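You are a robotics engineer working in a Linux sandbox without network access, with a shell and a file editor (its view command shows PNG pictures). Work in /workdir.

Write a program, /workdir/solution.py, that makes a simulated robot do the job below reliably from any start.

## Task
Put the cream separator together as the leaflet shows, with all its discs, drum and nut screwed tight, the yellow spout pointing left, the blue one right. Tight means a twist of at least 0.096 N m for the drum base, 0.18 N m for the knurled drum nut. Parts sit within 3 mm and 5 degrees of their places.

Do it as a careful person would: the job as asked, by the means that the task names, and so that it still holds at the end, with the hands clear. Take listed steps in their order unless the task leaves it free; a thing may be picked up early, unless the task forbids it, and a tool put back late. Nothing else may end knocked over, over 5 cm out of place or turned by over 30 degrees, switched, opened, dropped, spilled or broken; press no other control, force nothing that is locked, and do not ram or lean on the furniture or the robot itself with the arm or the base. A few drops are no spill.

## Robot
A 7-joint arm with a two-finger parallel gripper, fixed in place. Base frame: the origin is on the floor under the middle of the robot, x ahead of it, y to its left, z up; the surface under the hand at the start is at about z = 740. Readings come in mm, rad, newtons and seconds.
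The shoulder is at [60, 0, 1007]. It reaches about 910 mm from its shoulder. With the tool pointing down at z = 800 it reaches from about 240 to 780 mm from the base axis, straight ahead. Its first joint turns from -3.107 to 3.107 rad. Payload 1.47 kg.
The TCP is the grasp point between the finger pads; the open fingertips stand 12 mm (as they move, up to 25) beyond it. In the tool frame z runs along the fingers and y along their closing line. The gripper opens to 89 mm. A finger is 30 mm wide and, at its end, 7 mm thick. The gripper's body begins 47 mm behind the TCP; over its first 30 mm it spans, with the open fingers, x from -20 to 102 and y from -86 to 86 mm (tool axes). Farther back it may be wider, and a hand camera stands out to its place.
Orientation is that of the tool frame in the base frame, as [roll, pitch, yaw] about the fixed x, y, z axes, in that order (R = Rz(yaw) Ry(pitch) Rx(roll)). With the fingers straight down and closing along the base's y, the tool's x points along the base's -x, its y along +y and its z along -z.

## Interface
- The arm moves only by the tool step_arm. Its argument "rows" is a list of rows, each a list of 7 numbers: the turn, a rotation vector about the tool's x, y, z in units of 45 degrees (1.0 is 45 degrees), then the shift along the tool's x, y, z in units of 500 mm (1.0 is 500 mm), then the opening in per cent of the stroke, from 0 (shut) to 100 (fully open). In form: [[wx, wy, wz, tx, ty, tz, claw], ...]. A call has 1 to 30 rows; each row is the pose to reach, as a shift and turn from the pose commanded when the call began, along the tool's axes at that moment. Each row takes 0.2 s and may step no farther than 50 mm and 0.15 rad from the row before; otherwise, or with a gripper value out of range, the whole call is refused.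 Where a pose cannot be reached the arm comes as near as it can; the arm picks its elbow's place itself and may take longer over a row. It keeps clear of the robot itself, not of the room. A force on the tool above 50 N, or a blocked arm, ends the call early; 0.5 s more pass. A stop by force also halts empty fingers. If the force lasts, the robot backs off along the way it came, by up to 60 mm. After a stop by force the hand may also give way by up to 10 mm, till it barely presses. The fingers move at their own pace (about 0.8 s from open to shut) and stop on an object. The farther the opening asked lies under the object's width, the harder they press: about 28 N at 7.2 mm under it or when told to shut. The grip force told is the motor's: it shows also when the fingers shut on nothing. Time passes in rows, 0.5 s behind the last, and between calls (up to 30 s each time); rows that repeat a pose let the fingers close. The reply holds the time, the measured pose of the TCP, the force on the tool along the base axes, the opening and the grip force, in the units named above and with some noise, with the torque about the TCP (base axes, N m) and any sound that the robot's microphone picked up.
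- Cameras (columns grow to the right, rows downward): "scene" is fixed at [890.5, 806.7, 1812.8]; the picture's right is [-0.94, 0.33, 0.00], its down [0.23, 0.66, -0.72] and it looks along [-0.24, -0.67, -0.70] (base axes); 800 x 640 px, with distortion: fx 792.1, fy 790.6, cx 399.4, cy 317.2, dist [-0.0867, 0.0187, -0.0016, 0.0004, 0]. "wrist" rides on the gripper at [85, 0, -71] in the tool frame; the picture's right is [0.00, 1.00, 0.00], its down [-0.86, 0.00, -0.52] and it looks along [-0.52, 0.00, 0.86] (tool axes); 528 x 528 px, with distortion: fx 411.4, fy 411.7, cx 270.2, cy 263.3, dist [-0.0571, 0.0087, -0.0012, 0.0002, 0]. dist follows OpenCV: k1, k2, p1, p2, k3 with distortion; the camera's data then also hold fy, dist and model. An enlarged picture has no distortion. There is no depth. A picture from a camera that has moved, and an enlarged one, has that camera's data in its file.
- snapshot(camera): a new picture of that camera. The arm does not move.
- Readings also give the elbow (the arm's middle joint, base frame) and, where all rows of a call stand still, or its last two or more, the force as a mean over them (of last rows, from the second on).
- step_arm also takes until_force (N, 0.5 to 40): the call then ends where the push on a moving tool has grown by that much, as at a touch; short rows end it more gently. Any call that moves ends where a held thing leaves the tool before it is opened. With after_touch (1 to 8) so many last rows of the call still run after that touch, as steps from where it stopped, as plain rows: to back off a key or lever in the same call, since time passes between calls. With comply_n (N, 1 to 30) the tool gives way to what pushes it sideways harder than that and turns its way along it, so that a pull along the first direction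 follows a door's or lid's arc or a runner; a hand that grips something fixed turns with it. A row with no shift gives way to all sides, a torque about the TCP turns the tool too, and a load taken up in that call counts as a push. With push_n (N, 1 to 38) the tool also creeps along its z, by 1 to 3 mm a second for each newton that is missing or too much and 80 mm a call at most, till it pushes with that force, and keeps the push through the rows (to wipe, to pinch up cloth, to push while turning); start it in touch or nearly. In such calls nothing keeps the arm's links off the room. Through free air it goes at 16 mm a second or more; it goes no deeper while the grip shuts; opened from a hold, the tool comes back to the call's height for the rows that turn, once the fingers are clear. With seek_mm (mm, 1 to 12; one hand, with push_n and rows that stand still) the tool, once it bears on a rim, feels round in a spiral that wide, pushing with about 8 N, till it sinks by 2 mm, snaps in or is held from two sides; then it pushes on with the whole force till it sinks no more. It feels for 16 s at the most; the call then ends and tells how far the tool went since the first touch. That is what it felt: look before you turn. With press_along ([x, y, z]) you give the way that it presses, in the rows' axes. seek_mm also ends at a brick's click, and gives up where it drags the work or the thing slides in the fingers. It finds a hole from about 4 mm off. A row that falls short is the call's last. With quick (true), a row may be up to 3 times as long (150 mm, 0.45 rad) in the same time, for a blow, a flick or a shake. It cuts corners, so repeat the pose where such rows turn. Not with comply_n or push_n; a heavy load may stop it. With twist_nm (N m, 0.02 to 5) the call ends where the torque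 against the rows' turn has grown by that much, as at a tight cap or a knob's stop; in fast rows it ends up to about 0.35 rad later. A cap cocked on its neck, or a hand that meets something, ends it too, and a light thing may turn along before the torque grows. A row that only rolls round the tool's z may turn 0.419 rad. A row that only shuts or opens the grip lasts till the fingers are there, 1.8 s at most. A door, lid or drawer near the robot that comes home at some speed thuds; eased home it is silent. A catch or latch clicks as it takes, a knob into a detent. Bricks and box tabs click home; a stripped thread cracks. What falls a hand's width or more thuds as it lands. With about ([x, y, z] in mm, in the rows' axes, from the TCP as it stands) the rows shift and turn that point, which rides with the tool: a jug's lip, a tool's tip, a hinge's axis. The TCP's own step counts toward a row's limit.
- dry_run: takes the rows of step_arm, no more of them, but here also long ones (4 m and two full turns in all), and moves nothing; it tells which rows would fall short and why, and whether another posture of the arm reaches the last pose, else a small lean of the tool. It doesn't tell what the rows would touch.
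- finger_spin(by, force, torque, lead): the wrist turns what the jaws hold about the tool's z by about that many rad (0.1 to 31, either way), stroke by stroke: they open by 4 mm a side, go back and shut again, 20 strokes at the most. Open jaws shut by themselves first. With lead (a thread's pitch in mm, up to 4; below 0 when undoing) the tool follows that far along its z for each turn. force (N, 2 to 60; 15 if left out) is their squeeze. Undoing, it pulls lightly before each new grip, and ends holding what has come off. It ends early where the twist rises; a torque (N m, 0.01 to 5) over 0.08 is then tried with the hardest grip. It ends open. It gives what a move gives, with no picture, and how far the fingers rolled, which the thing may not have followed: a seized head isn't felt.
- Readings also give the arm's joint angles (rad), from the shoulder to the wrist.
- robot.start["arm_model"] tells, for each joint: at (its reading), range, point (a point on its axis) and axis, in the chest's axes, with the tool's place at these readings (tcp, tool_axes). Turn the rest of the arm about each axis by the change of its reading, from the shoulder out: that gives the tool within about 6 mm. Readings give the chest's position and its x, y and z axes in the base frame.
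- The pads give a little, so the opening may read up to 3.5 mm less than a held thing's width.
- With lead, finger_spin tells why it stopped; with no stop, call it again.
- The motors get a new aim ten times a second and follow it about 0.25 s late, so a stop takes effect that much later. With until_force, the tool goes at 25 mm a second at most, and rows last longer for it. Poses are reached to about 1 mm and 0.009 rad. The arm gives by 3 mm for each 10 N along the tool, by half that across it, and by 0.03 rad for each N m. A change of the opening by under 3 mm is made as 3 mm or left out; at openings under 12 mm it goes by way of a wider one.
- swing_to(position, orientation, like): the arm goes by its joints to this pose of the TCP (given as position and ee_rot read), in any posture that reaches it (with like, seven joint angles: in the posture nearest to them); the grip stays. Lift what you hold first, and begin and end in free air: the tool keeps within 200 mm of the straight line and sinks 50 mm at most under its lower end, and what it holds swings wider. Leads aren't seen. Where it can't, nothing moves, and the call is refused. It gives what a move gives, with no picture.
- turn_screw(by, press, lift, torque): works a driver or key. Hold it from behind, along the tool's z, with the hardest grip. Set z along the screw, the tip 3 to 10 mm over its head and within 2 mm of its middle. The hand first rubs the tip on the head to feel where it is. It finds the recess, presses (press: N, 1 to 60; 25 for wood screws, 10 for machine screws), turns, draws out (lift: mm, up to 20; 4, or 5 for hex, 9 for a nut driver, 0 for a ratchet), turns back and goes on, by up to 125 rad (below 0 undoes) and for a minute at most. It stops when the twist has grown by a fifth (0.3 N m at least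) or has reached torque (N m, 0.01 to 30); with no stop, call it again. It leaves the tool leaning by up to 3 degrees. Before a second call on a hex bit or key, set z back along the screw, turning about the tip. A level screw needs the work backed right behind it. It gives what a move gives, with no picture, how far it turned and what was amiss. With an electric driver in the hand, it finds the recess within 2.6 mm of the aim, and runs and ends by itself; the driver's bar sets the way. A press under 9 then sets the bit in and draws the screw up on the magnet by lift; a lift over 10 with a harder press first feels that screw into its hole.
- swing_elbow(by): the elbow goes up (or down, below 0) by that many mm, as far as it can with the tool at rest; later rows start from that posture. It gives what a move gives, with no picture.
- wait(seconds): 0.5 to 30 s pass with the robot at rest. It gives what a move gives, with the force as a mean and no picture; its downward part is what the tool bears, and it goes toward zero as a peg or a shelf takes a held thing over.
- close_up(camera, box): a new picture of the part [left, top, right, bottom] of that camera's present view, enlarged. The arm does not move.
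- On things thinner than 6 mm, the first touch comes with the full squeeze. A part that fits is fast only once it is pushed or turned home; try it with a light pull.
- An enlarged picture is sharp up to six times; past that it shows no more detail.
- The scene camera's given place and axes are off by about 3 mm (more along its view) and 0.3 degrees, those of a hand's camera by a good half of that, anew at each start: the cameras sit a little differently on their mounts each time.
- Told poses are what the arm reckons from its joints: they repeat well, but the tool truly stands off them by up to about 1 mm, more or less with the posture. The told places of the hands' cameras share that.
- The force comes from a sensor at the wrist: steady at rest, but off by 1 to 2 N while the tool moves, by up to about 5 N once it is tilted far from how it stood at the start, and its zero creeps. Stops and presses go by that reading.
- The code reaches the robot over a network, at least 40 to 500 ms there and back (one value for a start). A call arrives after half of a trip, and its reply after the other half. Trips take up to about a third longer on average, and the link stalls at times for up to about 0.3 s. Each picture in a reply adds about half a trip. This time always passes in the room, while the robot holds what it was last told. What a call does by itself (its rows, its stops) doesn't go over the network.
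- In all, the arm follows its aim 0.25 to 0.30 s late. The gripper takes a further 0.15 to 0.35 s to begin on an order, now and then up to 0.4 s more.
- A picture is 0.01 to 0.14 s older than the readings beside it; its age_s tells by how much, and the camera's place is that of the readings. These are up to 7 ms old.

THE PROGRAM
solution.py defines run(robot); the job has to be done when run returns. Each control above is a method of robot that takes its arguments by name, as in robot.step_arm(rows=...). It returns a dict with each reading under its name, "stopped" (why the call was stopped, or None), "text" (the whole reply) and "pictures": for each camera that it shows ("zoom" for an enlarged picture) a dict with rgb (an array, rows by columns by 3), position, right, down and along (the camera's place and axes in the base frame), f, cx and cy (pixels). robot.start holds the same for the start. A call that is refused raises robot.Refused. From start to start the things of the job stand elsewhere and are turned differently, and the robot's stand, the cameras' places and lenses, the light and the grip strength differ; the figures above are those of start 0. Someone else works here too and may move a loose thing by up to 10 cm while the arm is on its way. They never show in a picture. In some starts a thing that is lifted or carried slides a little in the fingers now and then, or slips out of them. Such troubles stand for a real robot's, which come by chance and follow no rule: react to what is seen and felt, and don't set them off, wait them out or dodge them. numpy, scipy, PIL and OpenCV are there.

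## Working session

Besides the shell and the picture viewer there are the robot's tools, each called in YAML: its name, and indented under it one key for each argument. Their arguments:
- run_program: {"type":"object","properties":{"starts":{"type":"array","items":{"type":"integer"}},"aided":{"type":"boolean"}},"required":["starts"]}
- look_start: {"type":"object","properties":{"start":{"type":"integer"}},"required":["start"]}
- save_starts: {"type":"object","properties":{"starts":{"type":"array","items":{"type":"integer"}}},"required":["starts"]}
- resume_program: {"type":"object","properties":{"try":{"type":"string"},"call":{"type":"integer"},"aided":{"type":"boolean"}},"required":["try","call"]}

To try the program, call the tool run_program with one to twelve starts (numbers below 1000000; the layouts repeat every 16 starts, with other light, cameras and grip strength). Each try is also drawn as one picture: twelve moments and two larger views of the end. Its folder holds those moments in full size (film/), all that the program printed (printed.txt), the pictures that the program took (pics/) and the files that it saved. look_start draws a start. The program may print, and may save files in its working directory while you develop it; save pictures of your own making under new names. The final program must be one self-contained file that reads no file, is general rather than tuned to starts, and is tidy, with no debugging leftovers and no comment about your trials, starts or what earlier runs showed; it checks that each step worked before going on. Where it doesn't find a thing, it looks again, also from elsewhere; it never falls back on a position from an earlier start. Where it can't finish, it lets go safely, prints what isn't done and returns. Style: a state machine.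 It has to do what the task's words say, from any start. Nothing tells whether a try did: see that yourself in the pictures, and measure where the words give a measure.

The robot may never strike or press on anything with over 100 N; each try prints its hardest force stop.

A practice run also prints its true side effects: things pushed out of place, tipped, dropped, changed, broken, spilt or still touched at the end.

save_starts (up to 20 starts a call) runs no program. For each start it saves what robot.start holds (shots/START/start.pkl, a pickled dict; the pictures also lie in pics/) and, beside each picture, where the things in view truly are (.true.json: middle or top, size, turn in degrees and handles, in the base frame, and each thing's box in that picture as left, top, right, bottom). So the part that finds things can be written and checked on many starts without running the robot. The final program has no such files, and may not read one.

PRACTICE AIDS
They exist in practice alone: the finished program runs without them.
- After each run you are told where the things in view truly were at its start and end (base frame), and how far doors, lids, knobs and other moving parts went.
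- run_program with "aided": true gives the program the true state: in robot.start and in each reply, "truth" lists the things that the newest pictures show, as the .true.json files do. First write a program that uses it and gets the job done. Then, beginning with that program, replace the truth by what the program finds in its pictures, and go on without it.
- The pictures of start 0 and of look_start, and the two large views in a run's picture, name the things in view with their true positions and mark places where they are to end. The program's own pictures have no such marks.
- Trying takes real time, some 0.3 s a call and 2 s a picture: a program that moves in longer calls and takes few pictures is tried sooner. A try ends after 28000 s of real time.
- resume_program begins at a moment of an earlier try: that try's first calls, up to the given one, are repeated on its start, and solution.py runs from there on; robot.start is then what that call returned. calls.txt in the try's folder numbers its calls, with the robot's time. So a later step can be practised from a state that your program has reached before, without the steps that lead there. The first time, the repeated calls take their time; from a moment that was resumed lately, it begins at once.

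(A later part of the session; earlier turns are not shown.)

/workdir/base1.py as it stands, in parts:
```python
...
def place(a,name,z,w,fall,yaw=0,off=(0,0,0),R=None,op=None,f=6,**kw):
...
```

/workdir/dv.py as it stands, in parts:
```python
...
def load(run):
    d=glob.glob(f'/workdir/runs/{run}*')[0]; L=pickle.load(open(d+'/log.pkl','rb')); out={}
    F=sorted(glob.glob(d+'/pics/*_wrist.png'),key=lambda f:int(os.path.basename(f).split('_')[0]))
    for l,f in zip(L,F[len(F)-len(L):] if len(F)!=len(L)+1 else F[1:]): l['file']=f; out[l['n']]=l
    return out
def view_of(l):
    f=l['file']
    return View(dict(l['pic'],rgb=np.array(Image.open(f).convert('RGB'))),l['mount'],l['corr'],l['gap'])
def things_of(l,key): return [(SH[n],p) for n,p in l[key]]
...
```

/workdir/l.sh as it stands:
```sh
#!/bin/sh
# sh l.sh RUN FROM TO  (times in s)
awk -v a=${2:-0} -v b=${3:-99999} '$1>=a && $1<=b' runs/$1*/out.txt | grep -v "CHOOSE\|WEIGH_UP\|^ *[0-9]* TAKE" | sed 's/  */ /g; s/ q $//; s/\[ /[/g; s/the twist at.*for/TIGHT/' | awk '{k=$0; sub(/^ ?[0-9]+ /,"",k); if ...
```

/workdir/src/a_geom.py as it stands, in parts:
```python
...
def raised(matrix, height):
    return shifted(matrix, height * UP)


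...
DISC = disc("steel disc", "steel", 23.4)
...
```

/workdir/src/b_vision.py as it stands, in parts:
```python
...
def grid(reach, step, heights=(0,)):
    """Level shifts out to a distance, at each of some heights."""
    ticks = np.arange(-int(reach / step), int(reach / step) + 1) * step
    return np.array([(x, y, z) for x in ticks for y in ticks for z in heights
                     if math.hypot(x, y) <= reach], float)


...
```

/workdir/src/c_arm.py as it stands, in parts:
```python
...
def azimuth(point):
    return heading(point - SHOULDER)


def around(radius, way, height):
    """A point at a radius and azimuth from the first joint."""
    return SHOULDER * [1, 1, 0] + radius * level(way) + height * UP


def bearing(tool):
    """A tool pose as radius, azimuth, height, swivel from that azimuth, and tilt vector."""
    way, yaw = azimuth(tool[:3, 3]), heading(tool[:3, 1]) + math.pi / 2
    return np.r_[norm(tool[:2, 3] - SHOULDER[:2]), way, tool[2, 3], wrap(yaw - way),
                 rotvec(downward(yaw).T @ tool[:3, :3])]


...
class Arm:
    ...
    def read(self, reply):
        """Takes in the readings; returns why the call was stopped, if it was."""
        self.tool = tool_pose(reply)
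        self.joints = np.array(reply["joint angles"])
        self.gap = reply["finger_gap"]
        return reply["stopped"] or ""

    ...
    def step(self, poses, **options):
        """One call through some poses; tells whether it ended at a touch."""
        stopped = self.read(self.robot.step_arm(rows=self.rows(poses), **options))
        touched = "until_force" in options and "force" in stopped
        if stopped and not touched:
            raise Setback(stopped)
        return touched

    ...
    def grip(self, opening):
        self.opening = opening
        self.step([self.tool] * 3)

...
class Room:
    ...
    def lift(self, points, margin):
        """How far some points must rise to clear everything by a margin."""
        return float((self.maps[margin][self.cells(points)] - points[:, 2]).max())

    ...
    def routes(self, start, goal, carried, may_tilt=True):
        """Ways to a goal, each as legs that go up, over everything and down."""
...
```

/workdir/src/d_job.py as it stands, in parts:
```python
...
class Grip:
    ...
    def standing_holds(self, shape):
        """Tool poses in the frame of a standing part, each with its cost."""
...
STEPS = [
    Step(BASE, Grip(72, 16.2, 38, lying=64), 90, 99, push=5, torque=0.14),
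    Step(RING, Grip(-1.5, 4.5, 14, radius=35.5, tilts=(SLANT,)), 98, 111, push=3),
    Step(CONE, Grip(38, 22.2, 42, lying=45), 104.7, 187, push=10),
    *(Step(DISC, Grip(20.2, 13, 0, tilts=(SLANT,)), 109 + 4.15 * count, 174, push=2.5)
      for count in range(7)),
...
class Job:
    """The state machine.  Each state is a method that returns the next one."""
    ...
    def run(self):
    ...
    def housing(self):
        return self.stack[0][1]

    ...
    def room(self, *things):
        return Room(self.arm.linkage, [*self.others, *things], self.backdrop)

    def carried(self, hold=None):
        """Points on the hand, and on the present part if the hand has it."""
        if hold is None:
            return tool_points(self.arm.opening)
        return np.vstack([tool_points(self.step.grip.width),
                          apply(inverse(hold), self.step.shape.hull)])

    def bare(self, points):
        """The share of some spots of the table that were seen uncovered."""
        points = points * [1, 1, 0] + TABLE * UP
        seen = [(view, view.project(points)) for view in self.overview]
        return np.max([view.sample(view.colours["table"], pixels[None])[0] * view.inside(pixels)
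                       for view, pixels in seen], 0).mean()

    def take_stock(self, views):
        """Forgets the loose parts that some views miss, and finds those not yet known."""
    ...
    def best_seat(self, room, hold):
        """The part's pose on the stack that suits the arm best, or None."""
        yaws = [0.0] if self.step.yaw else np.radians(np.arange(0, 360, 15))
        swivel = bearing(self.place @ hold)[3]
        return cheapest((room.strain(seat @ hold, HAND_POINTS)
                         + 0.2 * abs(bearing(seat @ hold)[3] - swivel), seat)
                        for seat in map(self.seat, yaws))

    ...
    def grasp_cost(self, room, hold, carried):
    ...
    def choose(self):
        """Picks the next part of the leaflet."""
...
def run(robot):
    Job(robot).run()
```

```bash
cd /workdir && sh l.sh 019_start9 70 600 | grep -v "fit\|shift\|grip\|free" | head -50; echo; sh l.sh 019_start6 70 300 | grep -v "fit\|shift\|grip\|free" | head -30; cat > t17.py <<'E'
exec(open('dv.py').read())
class Fake:
    class Refused(Exception): pass
    def __init__(s,n): s.start=pickle.load(open(f'shots/{n}/start.pkl','rb'))
    def dry_run(s,rows): return {}
def job_at(run,n):
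    L=load(run); l=L[n]; j=Job(Fake(int(run.split('start')[1])%16)); j.stack=things_of(l,'stack'); j.loose=things_of(l,'loose'); j.steps=STEPS[l['step']:]
    j.place,j.hold,j.held=l['place'],l['hold'],l['held']; j.overview=[view_of(dict(x,corr=l['corr'])) for x in list(L.values())[:6]]
    j.arm.mount=l['mount']; v=view_of(l); j.arm.tool=v.tool; j.arm.joints=l['q']; j.arm.gap=l['gap']; j.take_stock([]); return j,v
E
cat > t18.py <<'E'
exec(open('t17.py').read())
j,v=job_at('019_start1',65); room=j.room(); way=azimuth(j.housing[:3,3]); patch=grid(53,8)
spots=[around(r,way+o,740) for r in range(320,640,35) for o in np.arange(-.9,.91,.08)]
print(sorted([round(float(j.bare(s+patch)),2) for s in spots if room.lift(s+patch,16)<=0]))
L=load('019_start0'); n=[k for k in L if L[k]['step']==3][0]; j,v=job_at('019_start0',n); j.take_stock([v]); j.choose(); j.arm.opening=0; room=j.room()
for c,h in sorted([(c+j.grasp_cost(room,h,j.carried()),h) for c,h in j.step.grip.standing_holds(DISC)],key=lambda o:o[0])[:9]:
    g=j.best_seat(room,h); print('%.1f %.2f -> %.2f'%(c,bearing(j.place@h)[3],bearing(g@h)[3]),len(list(room.routes(raised(j.place@h,30),raised(g@h,30),j.carried(h),False))))
E
python3 t18.py
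```

```text
 73 lower TOUCH z 876.9 F [-0.8 -0.5 0.7]
 74 calib rim 851.7 [-1.2 0.9 -1.1] [2.4 -1.7 -1.4] housing [549. -10.6 740.1] yaw -0.1
 74 stock 19 of 19
 74 APPROACH drum base #48
 74 plan r 369 swivel -0.72 tilt -0.20
 128 SET_DOWN drum base #66
 139 lower TOUCH z 7.2 F [-0.7 -0.9 -0.8]
 143 SEARCH drum base #72
 151 stock 19 of 19
 151 APPROACH drum base #76
 151 plan r 423 swivel -0.09 tilt 0.00
 176 SET_DOWN drum base #94
 183 lower TOUCH z -0.9 F [-0.2 0. -2.5]
 187 SEARCH drum base #100
 191 stock 19 of 19
 191 APPROACH drum base #103
 191 plan r 426 swivel -0.10 tilt 0.00
 214 PUT_ON drum base #120
 232 lower TOUCH z 93.4 F [-4.1 -1.7 -0.7]
 232 SCREW drum base #131
 294 spin [548.8, -10.4, 930.2] 18.326 None 25.2
 320 spin [549.4, -11.0, 930.9] 0.175 TIGHT 25.2
 323 CHECK drum base #138
 332 swing [-0.017, -0.548, -0.002, 2.016, -0.005, 0.998, 0.005]
 332 APPROACH rubber ring #144
 332 plan r 302 swivel 2.16 tilt 0.76
 350 lower TOUCH z 7.6 F [-0.7 0.3 2.2]
 350 !! Setback the fingers met something on the way down
 350 RECOVER rubber ring #155 q [0.9 -0.9 -1.9 2.4 -0.3 1. -2.3]
 353 SEARCH rubber ring #157
 360 stock 18 of 18
 360 APPROACH rubber ring #160
 360 plan r 301 swivel 0.98 tilt 0.68
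 385 PUT_ON rubber ring #178
 406 lower TOUCH z 102.5 F [-0.5 0.9 1.6]
 410 CHECK rubber ring #191
 415 APPROACH disc cone #194
 415 plan r 577 swivel 0.34 tilt -0.01
 439 PUT_ON disc cone #212
 462 lower TOUCH z 103.4 F [0.4 -1. 0.6]
 466 CHECK disc cone #226
 469 APPROACH disc cone #229
 469 plan r 489 swivel -1.31 tilt 0.78
 496 PUT_ON disc cone #247
 522 CHECK disc cone #261
 527 APPROACH disc cone #264
 527 plan r 486 swivel -0.78 tilt 0.81
 553 PUT_ON disc cone #282
 570 lower TOUCH z 187.9 F [-1. -1.3 0.7]
 578 lower TOUCH z 188.9 F [-1.1 -1.4 1. ]

 118 SET_DOWN drum base #65
 128 lower TOUCH z 0.0 F [-0.3 0. -0.2]
 131 SEARCH drum base #71
 136 stock 19 of 19
 136 APPROACH drum base #74
 136 plan r 498 swivel 0.09 tilt 0.00
 160 SET_DOWN drum base #92
 166 lower TOUCH z -0.7 F [-0.2 -0.1 -1.5]
 170 SEARCH drum base #98
 174 stock 19 of 19
 174 APPROACH drum base #101
 174 plan r 497 swivel 0.09 tilt 0.00
 196 PUT_ON drum base #119
 213 lower TOUCH z 93.8 F [-1.9 2.1 -1.4]
 213 SCREW drum base #130
 277 spin [497.7, -9.9, 926.8] 18.326 None 25.2
[0.0, 0.0, 0.0, 0.0, 0.0, 0.0, 0.0, 0.0, 0.0, 0.0, 0.0, 0.04, 0.09, 0.1, 0.1, 0.16, 0.25, 0.26, 0.26, 0.35, 0.36, 0.36, 0.36, 0.45, 0.45, 0.47, 0.56, 0.6, 0.61, 0.61, 0.64, 0.64, 0.74, 0.76, 0.81, 0.84]
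2.9 -1.18 -> 0.69 0
2.9 -0.91 -> 0.69 0
2.9 -1.44 -> 0.69 0
3.0 -1.70 -> 0.69 0
3.5 -1.96 -> 0.69 0
3.6 -0.65 -> 0.69 0
4.0 -2.22 -> 0.69 0
4.7 -2.48 -> 0.69 0
5.6 -2.74 -> 0.69 0
```

```bash
cd /workdir && wc -l src/*.py && cat src/a_geom.py && cat build.sh
```

```text
  350 src/a_geom.py
  351 src/b_vision.py
  326 src/c_arm.py
  628 src/d_job.py
 1655 total
"""Puts a cream separator together.

The hand camera finds the parts and measures each one on the table, in the
fingers and on the stack by fitting its outline to the picture.  A state
machine takes the parts in the leaflet's order and checks every step.
Lengths are in mm, angles in rad, and a pose is a 4 x 4 matrix.
"""
import itertools
import math
from collections import Counter

import cv2
import numpy as np
from scipy.optimize import least_squares
from scipy.spatial.transform import Rotation

UP = np.array([0.0, 0.0, 1.0])


# ---------------------------------------------------------------- poses

def pose(turn=None, place=(0, 0, 0)):
    matrix = np.eye(4)
    if turn is not None:
        matrix[:3, :3] = turn
    matrix[:3, 3] = place
    return matrix


def inverse(matrix):
    turn = matrix[:3, :3].T
    return pose(turn, -turn @ matrix[:3, 3])


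def apply(matrix, points):
    return np.asarray(points, float) @ matrix[:3, :3].T + matrix[:3, 3]


def rot(vector):
    return cv2.Rodrigues(np.array(vector, float))[0]


def rotvec(turn):
    return Rotation.from_matrix(turn).as_rotvec()


def shifted(matrix, shift):
    return pose(matrix[:3, :3], matrix[:3, 3] + shift)


def raised(matrix, height):
    return shifted(matrix, height * UP)


def turned(matrix, vector, about):
    """The pose after a turn, given in base axes, about a point."""
    turn = rot(vector)
    return pose(turn @ matrix[:3, :3], about + turn @ (matrix[:3, 3] - about))


def level(angle):
    return np.array([math.cos(angle), math.sin(angle), 0.0])


def heading(vector):
    return math.atan2(vector[1], vector[0])


def wrap(angle):
    return (angle + math.pi) % (2 * math.pi) - math.pi


def norm(vector):
    return float(np.linalg.norm(vector))


def unit(vectors):
    length = np.linalg.norm(vectors, axis=-1, keepdims=True)
    return vectors / np.maximum(length, 1e-9)


def lean(matrix):
    """How far a pose's z axis is from upright."""
    return math.acos(np.clip(matrix[2, 2], -1, 1))


def righting(matrix):
    """The shortest turn that stands a pose's z axis upright."""
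    return unit(np.cross(matrix[:3, 2], UP)) * lean(matrix)


def apart(one, other):
    """The level distance between two poses."""
    return norm(one[:2, 3] - other[:2, 3])


def downward(yaw, tilt=0.0):
    """Tool axes: fingers down, camera toward yaw, fingers tilted that way."""
    return rot(yaw * UP) @ np.diag([1.0, -1.0, -1.0]) @ rot([0, tilt, 0])


# ---------------------------------------------------------------- the gripper

STROKE = 89.0
FINGER_HALF_WIDTH = 15.0


def finger_reach(gap):
    """How far the fingertips stand beyond the TCP at an opening."""
    return math.sqrt(55.0 ** 2 - (gap / 2 - 9) ** 2) - 29.1


def finger_boxes(gap):
    """The fingers and their links as boxes (low, high) in the tool frame."""
    tip, half = finger_reach(gap), gap / 2
    right = [((-15, half, tip - 42), (15, half + 7, tip)),
             ((-9, half, tip - 46), (9, half + 13, tip - 7)),
             ((-15, half * 0.5, -47), (15, half + 21, tip - 38)),
             ((-8, half, -66), (8, half * 0.75 + 52, tip - 50 - gap * 0.1))]
    left = [((a[0], -b[1], a[2]), (b[0], -a[1], b[2])) for a, b in right]
    return np.array(right + left, float)


HAND_BOXES = np.array([((-26, -50, -100), (26, 50, -47)),
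                       ((-37, -50, -165), (37, 50, -100)),
                       ((-55, -18, -124), (-30, 18, -82)),
                       ((74, -13, -101), (107, 13, -66)),
                       ((30, -6, -132), (80, 6, -90)),
                       ((-40, -53, -230), (40, 53, -165))], float)


def box_points(boxes, spacing):
    """Points on the faces of boxes."""
    points = []
    for low, high in boxes:
        ticks = [np.linspace(a, b, int((b - a) / spacing) + 2) for a, b in zip(low, high)]
        block = np.array(list(itertools.product(*ticks)))
        points.append(block[((block == low) | (block == high)).any(1)])
    return np.vstack(points)


HAND_POINTS = box_points(HAND_BOXES, 15.0)


# ---------------------------------------------------------------- the parts

def ray_spans(origins, rays, low, high):
    """Where rays enter and leave a box, as fractions of their length."""
    rays = np.where(np.abs(rays) < 1e-9, 1e-9, rays)
    one, other = (low - origins) / rays, (high - origins) / rays
    return np.minimum(one, other).max(-1), np.maximum(one, other).min(-1)


class Solid:
    """A turned shape.  Its section runs anticlockwise through (r, z) points;
    a third number marks a corner that shows as a sharp circle."""

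    CELL = 0.5

    def __init__(self, section, colour, place=None):
        self.section = np.array([point[:2] for point in section], float)
        self.circles = [point[:2] for point in section if len(point) > 2]
        self.colour = colour
        self.place = pose() if place is None else place
        self.radius, self.top = self.section.max(0)
        size = (int(self.top / self.CELL) + 8, int(self.radius / self.CELL) + 8)
        filled = np.zeros(size, np.uint8)
        corners = (self.section / self.CELL + [0, 3]) * 8
        cv2.fillPoly(filled, [corners.round().astype(np.int32)], 1, shift=3)
        self.core = cv2.erode(filled, np.ones((3, 3), np.uint8)) > 0

    def sides(self):
        """The faces as (one end, other end, outward normal) in (r, z)."""
        for one, other in zip(self.section, np.roll(self.section, -1, 0)):
            if one[0] > 0 or other[0] > 0:
                along = unit(other - one)
                yield one, other, np.array([along[1], -along[0]])

    def outline(self, eye, spacing):
        """Points and tangents of the lines that show from a viewpoint."""
        points, tangents = [], []
        for radius, height in self.circles:
            count = int(np.clip(2 * math.pi * radius / spacing, 16, 90))
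            angle = np.arange(count) * 2 * math.pi / count
            cos, sin = np.cos(angle), np.sin(angle)
            points.append(np.c_[radius * cos, radius * sin, 0 * cos + height])
            tangents.append(np.c_[-sin, cos, 0 * cos])
        distance = max(norm(eye[:2]), 1e-6)
        for one, other, normal in self.sides():
            length = norm(other - one)
            if normal[0] < 0.2 or length < 6:
                continue
            cosine = (normal @ one - normal[1] * eye[2]) / (normal[0] * distance)
            if abs(cosine) > 0.98:
                continue
            share = np.linspace(0.1, 0.9, int(length / spacing) + 2)[:, None]
            for sign in (1, -1):
                out = level(heading(eye) + sign * math.acos(cosine))
                start, end = (out * r + UP * z for r, z in (one, other))
                points.append(start + share * (end - start))
                tangents.append(0 * share + unit(end - start))
        return np.vstack(points), np.vstack(tangents)

    def surface(self, spacing):
        """Points all over the surface, with their outward normals."""
        points, normals = [], []
        for one, other, normal in self.sides():
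            rings = int(norm(other - one) / spacing + 0.8)
            for ring in range(rings):
                radius, height = one + (other - one) * (ring + 0.5) / rings
                count = max(6, int(2 * math.pi * radius / spacing))
                angle = np.arange(count) * 2 * math.pi / count
                out = np.c_[np.cos(angle), np.sin(angle), 0 * angle]
                points.append(out * radius + UP * height)
                normals.append(out * normal[0] + UP * normal[1])
        return np.vstack(points), np.vstack(normals)

    def hides(self, points, eye):
        """Which points, in this shape's frame, it hides from a viewpoint."""
        rays = eye - points
        high = np.array([self.radius, self.radius, self.top])
        enter, leave = ray_spans(points, rays, high * [-1, -1, 0], high)
        enter = np.maximum(enter, 1.2 / np.linalg.norm(rays, axis=1))
        hidden = enter < np.minimum(leave, 1)
        share = np.linspace(enter[hidden], leave[hidden], 56).T[..., None]
        walk = points[hidden, None] + share * rays[hidden, None]
        column = np.hypot(walk[..., 0], walk[..., 1]) / self.CELL + 0.5
        row = walk[..., 2] / self.CELL + 3.5
        column = np.minimum(column.astype(int), self.core.shape[1] - 1)
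        row = np.clip(row.astype(int), 0, self.core.shape[0] - 1)
        hidden[hidden] = self.core[row, column].any(1)
        return hidden


class Shape:
    """A part: solids and straight edges, with z up from its underside.

    marks: level rings (inner r, outer r, z, colour) that give it away from above.
    foot: the points of a plate or holder that stands on the table with it.
    stand: the height of its underside over the table, and by how much that and
    its tilt may differ.
    rolls: the two circles (r, z) that bear it when it lies on its side.
    """

    def __init__(self, name, solids, marks, lines=(), foot=None, stand=(0, 0.5, 0.003),
                 rolls=None):
        self.name, self.solids, self.marks = name, solids, marks
        self.lines, self.stand, self.rolls = lines, stand, rolls
        self.radius, self.top = solids[0].radius, solids[0].top
        self.keyed = len(solids) > 1 or len(lines) > 0
        self.body = Shape(name, solids[:1], marks) if self.keyed else self
        self.hull, self.cloud = (
            np.vstack([apply(solid.place, solid.surface(spacing)[0]) for solid in solids])
            for spacing in (max(5.0, self.radius / 5), 2.0))
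        if foot is not None:
            self.cloud = np.vstack([self.cloud, foot])

    def lying(self, middle, yaw):
        """Its pose on its side, about a point of the table, the top toward yaw."""
        (low_r, low_z), (high_r, high_z) = self.rolls
        droop = math.atan2(low_r - high_r, high_z - low_z)
        height = low_r * math.cos(droop) + low_z * math.sin(droop)
        return pose(rot(yaw * UP) @ rot([0, math.pi / 2 + droop, 0]),
                    middle + height * UP - 0.3 * self.top * level(yaw))


def slab(half, height):
    return box_points([((-half, -half, height - 1), (half, half, height))], 2.0)


def spout(name, colour, top, collar, collar_top, collar_foot):
    pan = Solid([(collar_foot - 3.6, 2), (58, 0), (62, 0), (62, 6), (66.2, 6),
                 (66.2, top, 1), (62.2, top, 1), (62.2, 12), (collar_foot, 8),
                 (collar, collar_top, 1), (collar - 3.8, collar_top, 1)], colour)
    pipe = Solid([(0, 0), (9, 0), (9, 79, 1), (0, 79)], colour,
                 pose(rot([0, 1.712, 0]), (66, 0, 22.4)))
    return Shape(name, [pan, pipe], [(42, 66, top - 8, colour), (70, 76, top, "table")])


def disc(name, colour, top):
    section = [(27.9, 0), (30.8, 0, 1), (14.45, 23.4), (14.45, top, 1), (11.25, top, 1),
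               (11.25, 23.4)]
    if top == 23.4:
        del section[5], section[2]
    shade = "bright" if colour == "steel" else colour
    return Shape(name, [Solid(section, colour)],
                 [(0, 9, top, "dark"), (12, 15, top, shade), (16, 28, 11, colour)])


PLATE_EDGES = [apply(pose(rot(k * math.pi / 2 * UP)), [(84, -75, 8), (84, 75, 8)])
               for k in range(4)]

HOUSING = Shape(
    "housing",
    [Solid([(0, 8), (72.6, 8), (66.7, 80), (66.7, 111.4, 1), (62.4, 111.4, 1), (62.4, 79),
            (11, 79), (11, 90), (5, 90), (5, 101.3), (3.9, 102.4, 1), (0, 102.4)], "steel")],
    [(62, 67, 111.4, "bright"), (20, 55, 85, "steel"), (78, 96, 8, "red")],
    lines=PLATE_EDGES, foot=slab(84, 12.5))
BASE = Shape(
    "drum base",
    [Solid([(0, 0), (38, 0, 1), (38, 8, 1), (32.5, 8), (32.5, 13.2, 1), (30.7, 14.7, 1),
            (8.1, 14.7), (8.1, 87.4), (7.8, 98.6), (6.4, 100.2, 1), (0, 100.2)], "steel")],
    [(10, 30, 14.7, "bright"), (0, 6, 100, "bright"), (42, 48, 0, "table")],
    rolls=((38, 8), (7.8, 98.6)))
RING = Shape(
    "rubber ring",
    [Solid([(33, 0, 1), (38, 0, 1), (38, 4, 1), (33, 4, 1)], "red")],
    [(33.5, 37.5, 9, "red"), (42, 47, 9, "table")],
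    stand=(6, 6, 0.15))
CONE = Shape(
    "disc cone",
    [Solid([(8.3, 0), (30.8, 0, 1), (14.4, 23.4), (11.1, 23.4), (11.1, 64), (9.9, 65.5, 1),
            (8.3, 65.5)], "dark")],
    [(0, 29, 4, "dark"), (0, 9, 60, "dark"), (35, 41, 0, "table")],
    rolls=((30.8, 0), (11.1, 64)))
DISC = disc("steel disc", "steel", 23.4)
BRASS = disc("brass disc", "gold", 35.3)
COVER = Shape(
    "drum cover",
    [Solid([(34.5, 0), (37.4, 0, 1), (37.4, 38.6, 1), (20.3, 62.2), (20.3, 76.2, 1),
            (8.3, 76.2, 1), (8.3, 73), (17, 73), (17, 61), (34.5, 37)], "steel")],
    [(0, 6, 76, "dark"), (10, 19, 76, "bright"), (22, 36, 50, "steel")])
NUT = Shape(
    "drum nut",
    [Solid([(8, 0), (16.4, 0, 1), (16.4, 12.7, 1), (8, 12.7, 1)], "gold")],
    [(0, 6, 12.7, "dark"), (9, 15, 12.7, "gold"), (21, 27, 0, "table")])
BLUE = spout("blue spout", "blue", 48.5, 43.9, 36.6, 43.9)
YELLOW = spout("yellow spout", "gold", 40.6, 27.4, 30.8, 35)
CHAMBER = Shape(
    "float chamber",
    [Solid([(58, 0), (62, 0), (62, 6), (66.2, 6), (66.2, 9.8, 1), (58, 9.8), (58, 17.8, 1),
            (37.4, 17.8), (37.4, 53.5, 1), (33.5, 53.5, 1), (33.5, 17.8), (3.5, 17.8),
            (3.5, 14), (58, 14)], "steel")],
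    [(39, 65, 15, "bright"), (0, 37, 40, "steel"), (71, 78, 0, "table")])
FLOAT = Shape(
    "float",
    [Solid([(0, 0), (24.8, 0), (28, 3, 1), (28, 9.2, 1), (24.8, 12), (6.6, 12), (6.6, 27),
            (5.4, 28, 1), (0, 28)], "red")],
    [(0, 26, 12, "red"), (32, 38, 0, "table")])
BOWL = Shape(
    "bowl",
    [Solid([(10.3, 0), (32.5, 0), (33, 6.5), (91, 46), (100.6, 102.3, 1), (96, 102.3, 1),
            (87, 48), (31, 11), (13.4, 11), (13.4, 31, 1), (10.3, 31, 1)], "steel")],
    [(96, 101, 102.3, "bright"), (30, 85, 50, "steel"), (106, 114, 102.3, "table")])
TAP = Shape(
    "milk tap",
    [Solid([(0, 0), (8.7, 0), (8.7, 21), (5, 23), (5, 96.5), (11, 98.5), (11, 116.5, 1),
            (8.3, 119.2, 1), (0, 119.2)], "dark")],
    [(0, 9, 122, "dark"), (0, 4, 70, "dark"), (13, 23, 24.5, "gold")],
    foot=slab(30, 19), stand=(5.4, 1, 0.03), rolls=((8.7, 0), (11, 98.5)))
#!/bin/sh
# sh build.sh            -> final build ; sh build.sh dev [STOP_AT] -> with spy
cat src/[a-z]_*.py > solution.py
if [ "$1" = dev ]; then
  echo "STOP_AT = ${2:-99}" >> solution.py
  echo "STATES = '$(sed -n '/-- the states/,$p' src/d_job.py | grep -o '^    def [a-z_]*(self)' | sed 's/    def //; s/(self)//' | tr '\n' ' ')'" >> solution.py
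  cat dev.py >> solution.py
fi
python3 -m py_compile solution.py
```

```bash
cd /workdir && cat src/c_arm.py
```

```text
# ---------------------------------------------------------------- the arm

SHOULDER = np.array([60.0, 0.0, 1007.0])
TABLE = 740.0
BALL = unit(box_points([((-1, -1, -1), (1, 1, 0))], 0.4))


class Setback(Exception):
    """A step did not work and has to be tried again."""


def tool_pose(readings):
    return pose(Rotation.from_euler("xyz", readings["ee_rot"]).as_matrix(), readings["position"])


def azimuth(point):
    return heading(point - SHOULDER)


def around(radius, way, height):
    """A point at a radius and azimuth from the first joint."""
    return SHOULDER * [1, 1, 0] + radius * level(way) + height * UP


def bearing(tool):
    """A tool pose as radius, azimuth, height, swivel from that azimuth, and tilt vector."""
    way, yaw = azimuth(tool[:3, 3]), heading(tool[:3, 1]) + math.pi / 2
    return np.r_[norm(tool[:2, 3] - SHOULDER[:2]), way, tool[2, 3], wrap(yaw - way),
                 rotvec(downward(yaw).T @ tool[:3, :3])]


def from_bearing(values):
    return pose(downward(values[1] + values[3]) @ rot(values[4:]), around(*values[:3]))


def headroom(tool):
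    """How far the tool can rise before the arm is stretched out."""
    lifts = np.arange(-300, 600, 5.0)
    behind = tool[:3, 3] - 247 * tool[:3, 2] - SHOULDER + lifts[:, None] * UP
    along = behind @ tool[:3, 2]
    across = np.linalg.norm(np.cross(behind, tool[:3, 2]), axis=1)
    return lifts[np.hypot(along, across - 76) < 638].max(initial=lifts[0])


def paced(leg, stride):
    """Poses along a leg, a row apart, that start and stop gently."""
    steps = [inverse(one) @ other for one, other in zip(leg, leg[1:])]
    turns = [rotvec(step[:3, :3]) for step in steps]
    effort = np.cumsum([0] + [max(norm(step[:3, 3]) / stride, norm(turn) / 0.13, 1e-6)
                              for step, turn in zip(steps, turns)])
    if effort[-1] < 0.05:
        return [leg[-1]]
    counts = np.arange(1, int(effort[-1]) + 4)
    speeds = np.minimum(3, np.minimum(counts, counts[::-1]))
    poses = []
    for mark in np.interp(np.cumsum(speeds) / speeds.sum() * effort[-1], effort, range(len(leg))):
        index = min(int(mark), len(steps) - 1)
        share = mark - index
        poses.append(leg[index] @ pose(rot(turns[index] * share), steps[index][:3, 3] * share))
    return poses


class Linkage:
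    """The arm's joints: what they reach, and where the links then are."""

    def __init__(self, start):
        model = start["arm_model"]
        self.angles = np.array(model["at"])
        self.low, self.high = np.array(model["range"]).T
        self.points = np.array(model["point"]) + start["chest position"]
        self.axes = unit(np.array(model["axis"]))
        self.tool = tool_pose(start)

    def forward(self, joints):
        """The tool's pose, and a point and the direction of each joint's axis."""
        frame, points, axes = pose(), [], []
        for point, axis, angle in zip(self.points, self.axes, joints - self.angles):
            points.append(apply(frame, point))
            axes.append(frame[:3, :3] @ axis)
            turn = rot(axis * angle)
            frame = frame @ pose(turn, point - turn @ point)
        return frame @ self.tool, np.array(points), np.array(axes)

    def solve(self, tool, joints=None):
        """Joint angles for a pose with the elbow up, and whether they reach it."""
        if joints is None:
            _, way, _, swivel = bearing(tool)[:4]
            joints = np.array([way, 0.2, 0, 1.6, 0, 1.3, -swivel])
        ease = np.array([1, 1, 0.2, 1, 1, 1, 1])
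        for _ in range(25):
            reached, points, axes = self.forward(joints)
            error = np.r_[(tool[:3, 3] - reached[:3, 3]) / 300,
                          rotvec(tool[:3, :3] @ reached[:3, :3].T)]
            if norm(error) < 0.004:
                return joints, True
            rates = np.vstack([np.cross(axes, reached[:3, 3] - points).T / 300, axes.T]) * ease
            step = rates.T @ np.linalg.solve(rates @ rates.T + 1e-3 * np.eye(6), error) * ease
            joints = np.clip(joints + step * min(1, 0.4 / np.abs(step).max()), self.low, self.high)
        return joints, False

    def links(self, joints):
        """Points on the underside of the wrist and forearm."""
        tool, points, _ = self.forward(joints)
        elbow, wrist = points[3], points[5]
        balls = [(apply(tool, [0, 0, -250]), 50), (wrist, 68),
                 *((middle, 55) for middle in np.linspace(wrist, elbow, 6)[1:4])]
        return np.vstack([middle + radius * BALL for middle, radius in balls])


class Arm:
    """Moves the tool through poses, works the fingers and takes pictures."""

    def __init__(self, robot):
        self.robot = robot
        self.linkage = Linkage(robot.start)
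        self.read(robot.start)
        self.opening = self.gap
        self.mount = inverse(self.tool) @ camera_pose(robot.start["pictures"]["wrist"])
        self.correction = pose()

    def read(self, reply):
        """Takes in the readings; returns why the call was stopped, if it was."""
        self.tool = tool_pose(reply)
        self.joints = np.array(reply["joint angles"])
        self.gap = reply["finger_gap"]
        return reply["stopped"] or ""

    def look(self):
        picture = self.robot.snapshot(camera="wrist")["pictures"]["wrist"]
        view = View(picture, self.mount, self.correction, self.gap)
        self.tool = view.tool
        return view

    def rows(self, poses):
        rows, turn = [], np.zeros(3)
        for target in poses:
            step = inverse(self.tool) @ target
            least = rotvec(step[:3, :3])
            turn = min((least, least - 2 * math.pi * unit(least)),
                       key=lambda option: norm(option - turn))
            rows.append([*turn / (math.pi / 4), *step[:3, 3] / 500,
                         min(100, 100 * self.opening / STROKE)])
        return np.array(rows).tolist()

    def step(self, poses, **options):
        """One call through some poses; tells whether it ended at a touch."""
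        stopped = self.read(self.robot.step_arm(rows=self.rows(poses), **options))
        touched = "until_force" in options and "force" in stopped
        if stopped and not touched:
            raise Setback(stopped)
        return touched

    def reaches(self, legs):
        """Whether the arm can follow some legs from where it is."""
        poses = [target for leg in legs for target in leg[1:]]
        picks = np.unique(np.linspace(0, len(poses) - 1, 30).round().astype(int))
        try:
            reply = self.robot.dry_run(rows=self.rows([poses[pick] for pick in picks]))
        except self.robot.Refused:
            return False
        return not reply.get("would fall short")

    def follow(self, legs, stride=42.0):
        """Runs along legs, each a list of poses, and comes to rest."""
        poses = [target for leg in legs for target in paced(leg, stride)]
        poses += poses[-1:]
        while poses:
            count = 1
            while count < min(30, len(poses)) and norm(
                    rotvec(self.tool[:3, :3].T @ poses[count][:3, :3])) < 2.4:
                count += 1
            self.step(poses[:count])
            miss = inverse(self.tool) @ poses[count - 1]
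            poses = poses[count:]
            if norm(miss[:3, 3]) > 20 or norm(rotvec(miss[:3, :3])) > 0.1:
                raise Setback("the arm fell short of its aim")
            if poses:
                poses[:1] = paced([self.tool, poses[0]], stride)

    def move(self, target, stride=42.0):
        self.follow([[self.tool, target]], stride)

    def settle(self, target):
        """Goes to a pose nearby and takes out what error is left."""
        for _ in range(3):
            miss = inverse(self.tool) @ target
            if norm(miss[:3, 3]) < 0.3 and norm(rotvec(miss[:3, :3])) < 0.004:
                return
            self.step(paced([self.tool, target], 20.0) + [target] * 2)

    def lower(self, height, force, stride=5.0, **options):
        """Lowers the tool to a height, unless it touches first; tells whether it did."""
        drop = self.tool[2, 3] - height
        count = int(np.clip(drop / stride + 1, 1, 30))
        return self.step([raised(self.tool, -drop * (row + 1) / count) for row in range(count)],
                         until_force=force, **options)

    def grip(self, opening):
        self.opening = opening
        self.step([self.tool] * 3)

    def spin(self, **options):
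        """Turns what is between the fingers; tells whether the twist was reached."""
        stopped = self.read(self.robot.finger_spin(**options))
        self.opening = self.gap
        return "torque asked" in stopped

    def swing(self, tool):
        """Goes to a pose in free air by the joints, elbow up; tells whether it could."""
        try:
            self.read(self.robot.swing_to(
                position=tool[:3, 3].tolist(), like=self.linkage.solve(tool)[0].tolist(),
                orientation=Rotation.from_matrix(tool[:3, :3]).as_euler("xyz").tolist()))
        except self.robot.Refused:
            return False
        return True

    @property
    def wound_up(self):
        return abs(self.joints[2]) > 1.1 or abs(self.joints[4]) > 2.2 or self.joints[5] < 0.1


# ---------------------------------------------------------------- keeping clear

def tool_points(gap):
    """Points on the hand and its fingers, in the tool frame."""
    return np.vstack([HAND_POINTS, box_points(finger_boxes(gap), 6.0)])


def arch(heights):
    """The lowest line over some heights that sags nowhere."""
    heights = np.array(heights)
    for _ in range(len(heights) ** 2):
        heights[1:-1] = np.maximum(heights[1:-1], (heights[:-2] + heights[2:]) / 2)
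    return heights


class Room:
    """What stands on the table, as maps of heights grown by several margins."""

    CELL, HALF = 2.5, 1100.0
    CROWDING = {26: 0.0, 16: 0.5, 9: 1.5, 4: 4.0}

    def __init__(self, linkage, things, backdrop=None):
        """backdrop: a pose beyond which, along its x, the leaflet and the wall may rise."""
        self.linkage = linkage
        ticks = np.arange(-self.HALF, self.HALF, self.CELL, dtype=np.float32)
        heights = np.zeros((len(ticks), len(ticks)), np.float32)
        if backdrop is not None:
            heights += np.maximum(0, 1.5 * np.add.outer(
                *((ticks - backdrop[k, 3]) * backdrop[k, 0] for k in (0, 1))))
        for shape, place in things:
            points = apply(place, shape.cloud)
            np.maximum.at(heights, self.cells(points), points[:, 2] - TABLE)
        self.maps = {}
        for margin in self.CROWDING:
            size = 2 * round(margin / self.CELL) + 1
            grown = cv2.dilate(heights, cv2.getStructuringElement(cv2.MORPH_ELLIPSE, (size, size)))
            self.maps[margin] = np.where(grown > 0, TABLE + grown + 0.7 * margin, -np.inf)

    def cells(self, points):
        inside = np.clip(points[:, :2] + self.HALF, 0, 2 * self.HALF - self.CELL)
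        return tuple((inside / self.CELL).round().astype(int).T)

    def lift(self, points, margin):
        """How far some points must rise to clear everything by a margin."""
        return float((self.maps[margin][self.cells(points)] - points[:, 2]).max())

    def strain(self, tool, carried):
        """How awkward a pose is for the arm and the points that the tool carries."""
        swivel = abs(bearing(tool)[3])
        if headroom(tool) < 30 or swivel > 2.75:
            return math.inf
        joints, reached = self.linkage.solve(tool)
        links = self.linkage.links(joints)
        lowest = min(links[:, 2].min(), apply(tool, HAND_POINTS)[:, 2].min())
        if not reached or joints[5] < 0.3 or lowest < TABLE + 12:
            return math.inf
        points = np.vstack([apply(tool, carried), links])
        crowding = min((cost for margin, cost in self.CROWDING.items()
                        if self.lift(points, margin) <= 0), default=math.inf)
        elbow, twist, bend, roll = joints[3:]
        return (crowding + 0.2 * (abs(twist) + abs(roll) + swivel) + 6 * max(0, abs(roll) - 2.5)
                + 5 * max(0, 0.55 - bend) + 5 * max(0, elbow - 2.6) + 3 * max(0, 1.0 - elbow))

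    def routes(self, start, goal, carried, may_tilt=True):
        """Ways to a goal, each as legs that go up, over everything and down."""
        first, last = bearing(start), bearing(goal)
        drawn_in = [np.r_[min(end[0], 540), end[1:]] for end in (first, last)]
        upright = [np.r_[end[:4], 0.2 * end[4:]] for end in drawn_in]
        for stops in ([], drawn_in, upright) if may_tilt else ([], drawn_in):
            track, gone = [first], [0.0]
            for one, other in zip([first, *stops], [*stops, last]):
                change = np.abs(other - one)
                length = max(math.hypot(change[0], change[1] * max(one[0], other[0])),
                             200 * (change[3] + norm(change[4:])))
                count = int(length / 25) + 2
                track += list(np.linspace(one, other, count)[1:])
                gone += list(np.linspace(0, length, count)[1:] + gone[-1])
            gone = np.array(gone)
            floors = TABLE + np.minimum(145, 1.5 * np.minimum(gone, gone[-1] - gone))
            poses = self.overhead([from_bearing(values) for values in track], floors, carried)
            if poses:
                yield [[start, poses[0]], poses, [poses[-1], goal]]

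    def overhead(self, poses, floors, carried):
        """The poses raised till they clear things and floors, as far as the arm reaches.
        None if that is not far enough, or if the wrist would pass through its dead centre."""
        joints, wanted, needed = None, [], []
        for tool, floor in zip(poses, floors):
            joints = self.linkage.solve(tool, joints)[0]
            points = np.vstack([apply(tool, carried), self.linkage.links(joints)])
            lowest = points[:, 2].min()
            wanted.append(max(0, self.lift(points, 26), floor - lowest))
            needed.append(max(self.lift(points, 9), TABLE - lowest))
        heights = np.array([tool[2, 3] for tool in poses])
        lifts = np.minimum(arch(heights + wanted) - heights, [headroom(tool) for tool in poses])
        if (lifts < needed).any():
            return None
        poses, joints, bends = [raised(tool, lift) for tool, lift in zip(poses, lifts)], None, []
        for tool in poses:
            joints = self.linkage.solve(tool, joints)[0]
            bends.append(joints[5])
        return poses if min(bends) >= min(0.35, bends[0] - 0.1, bends[-1] - 0.1) else None
```

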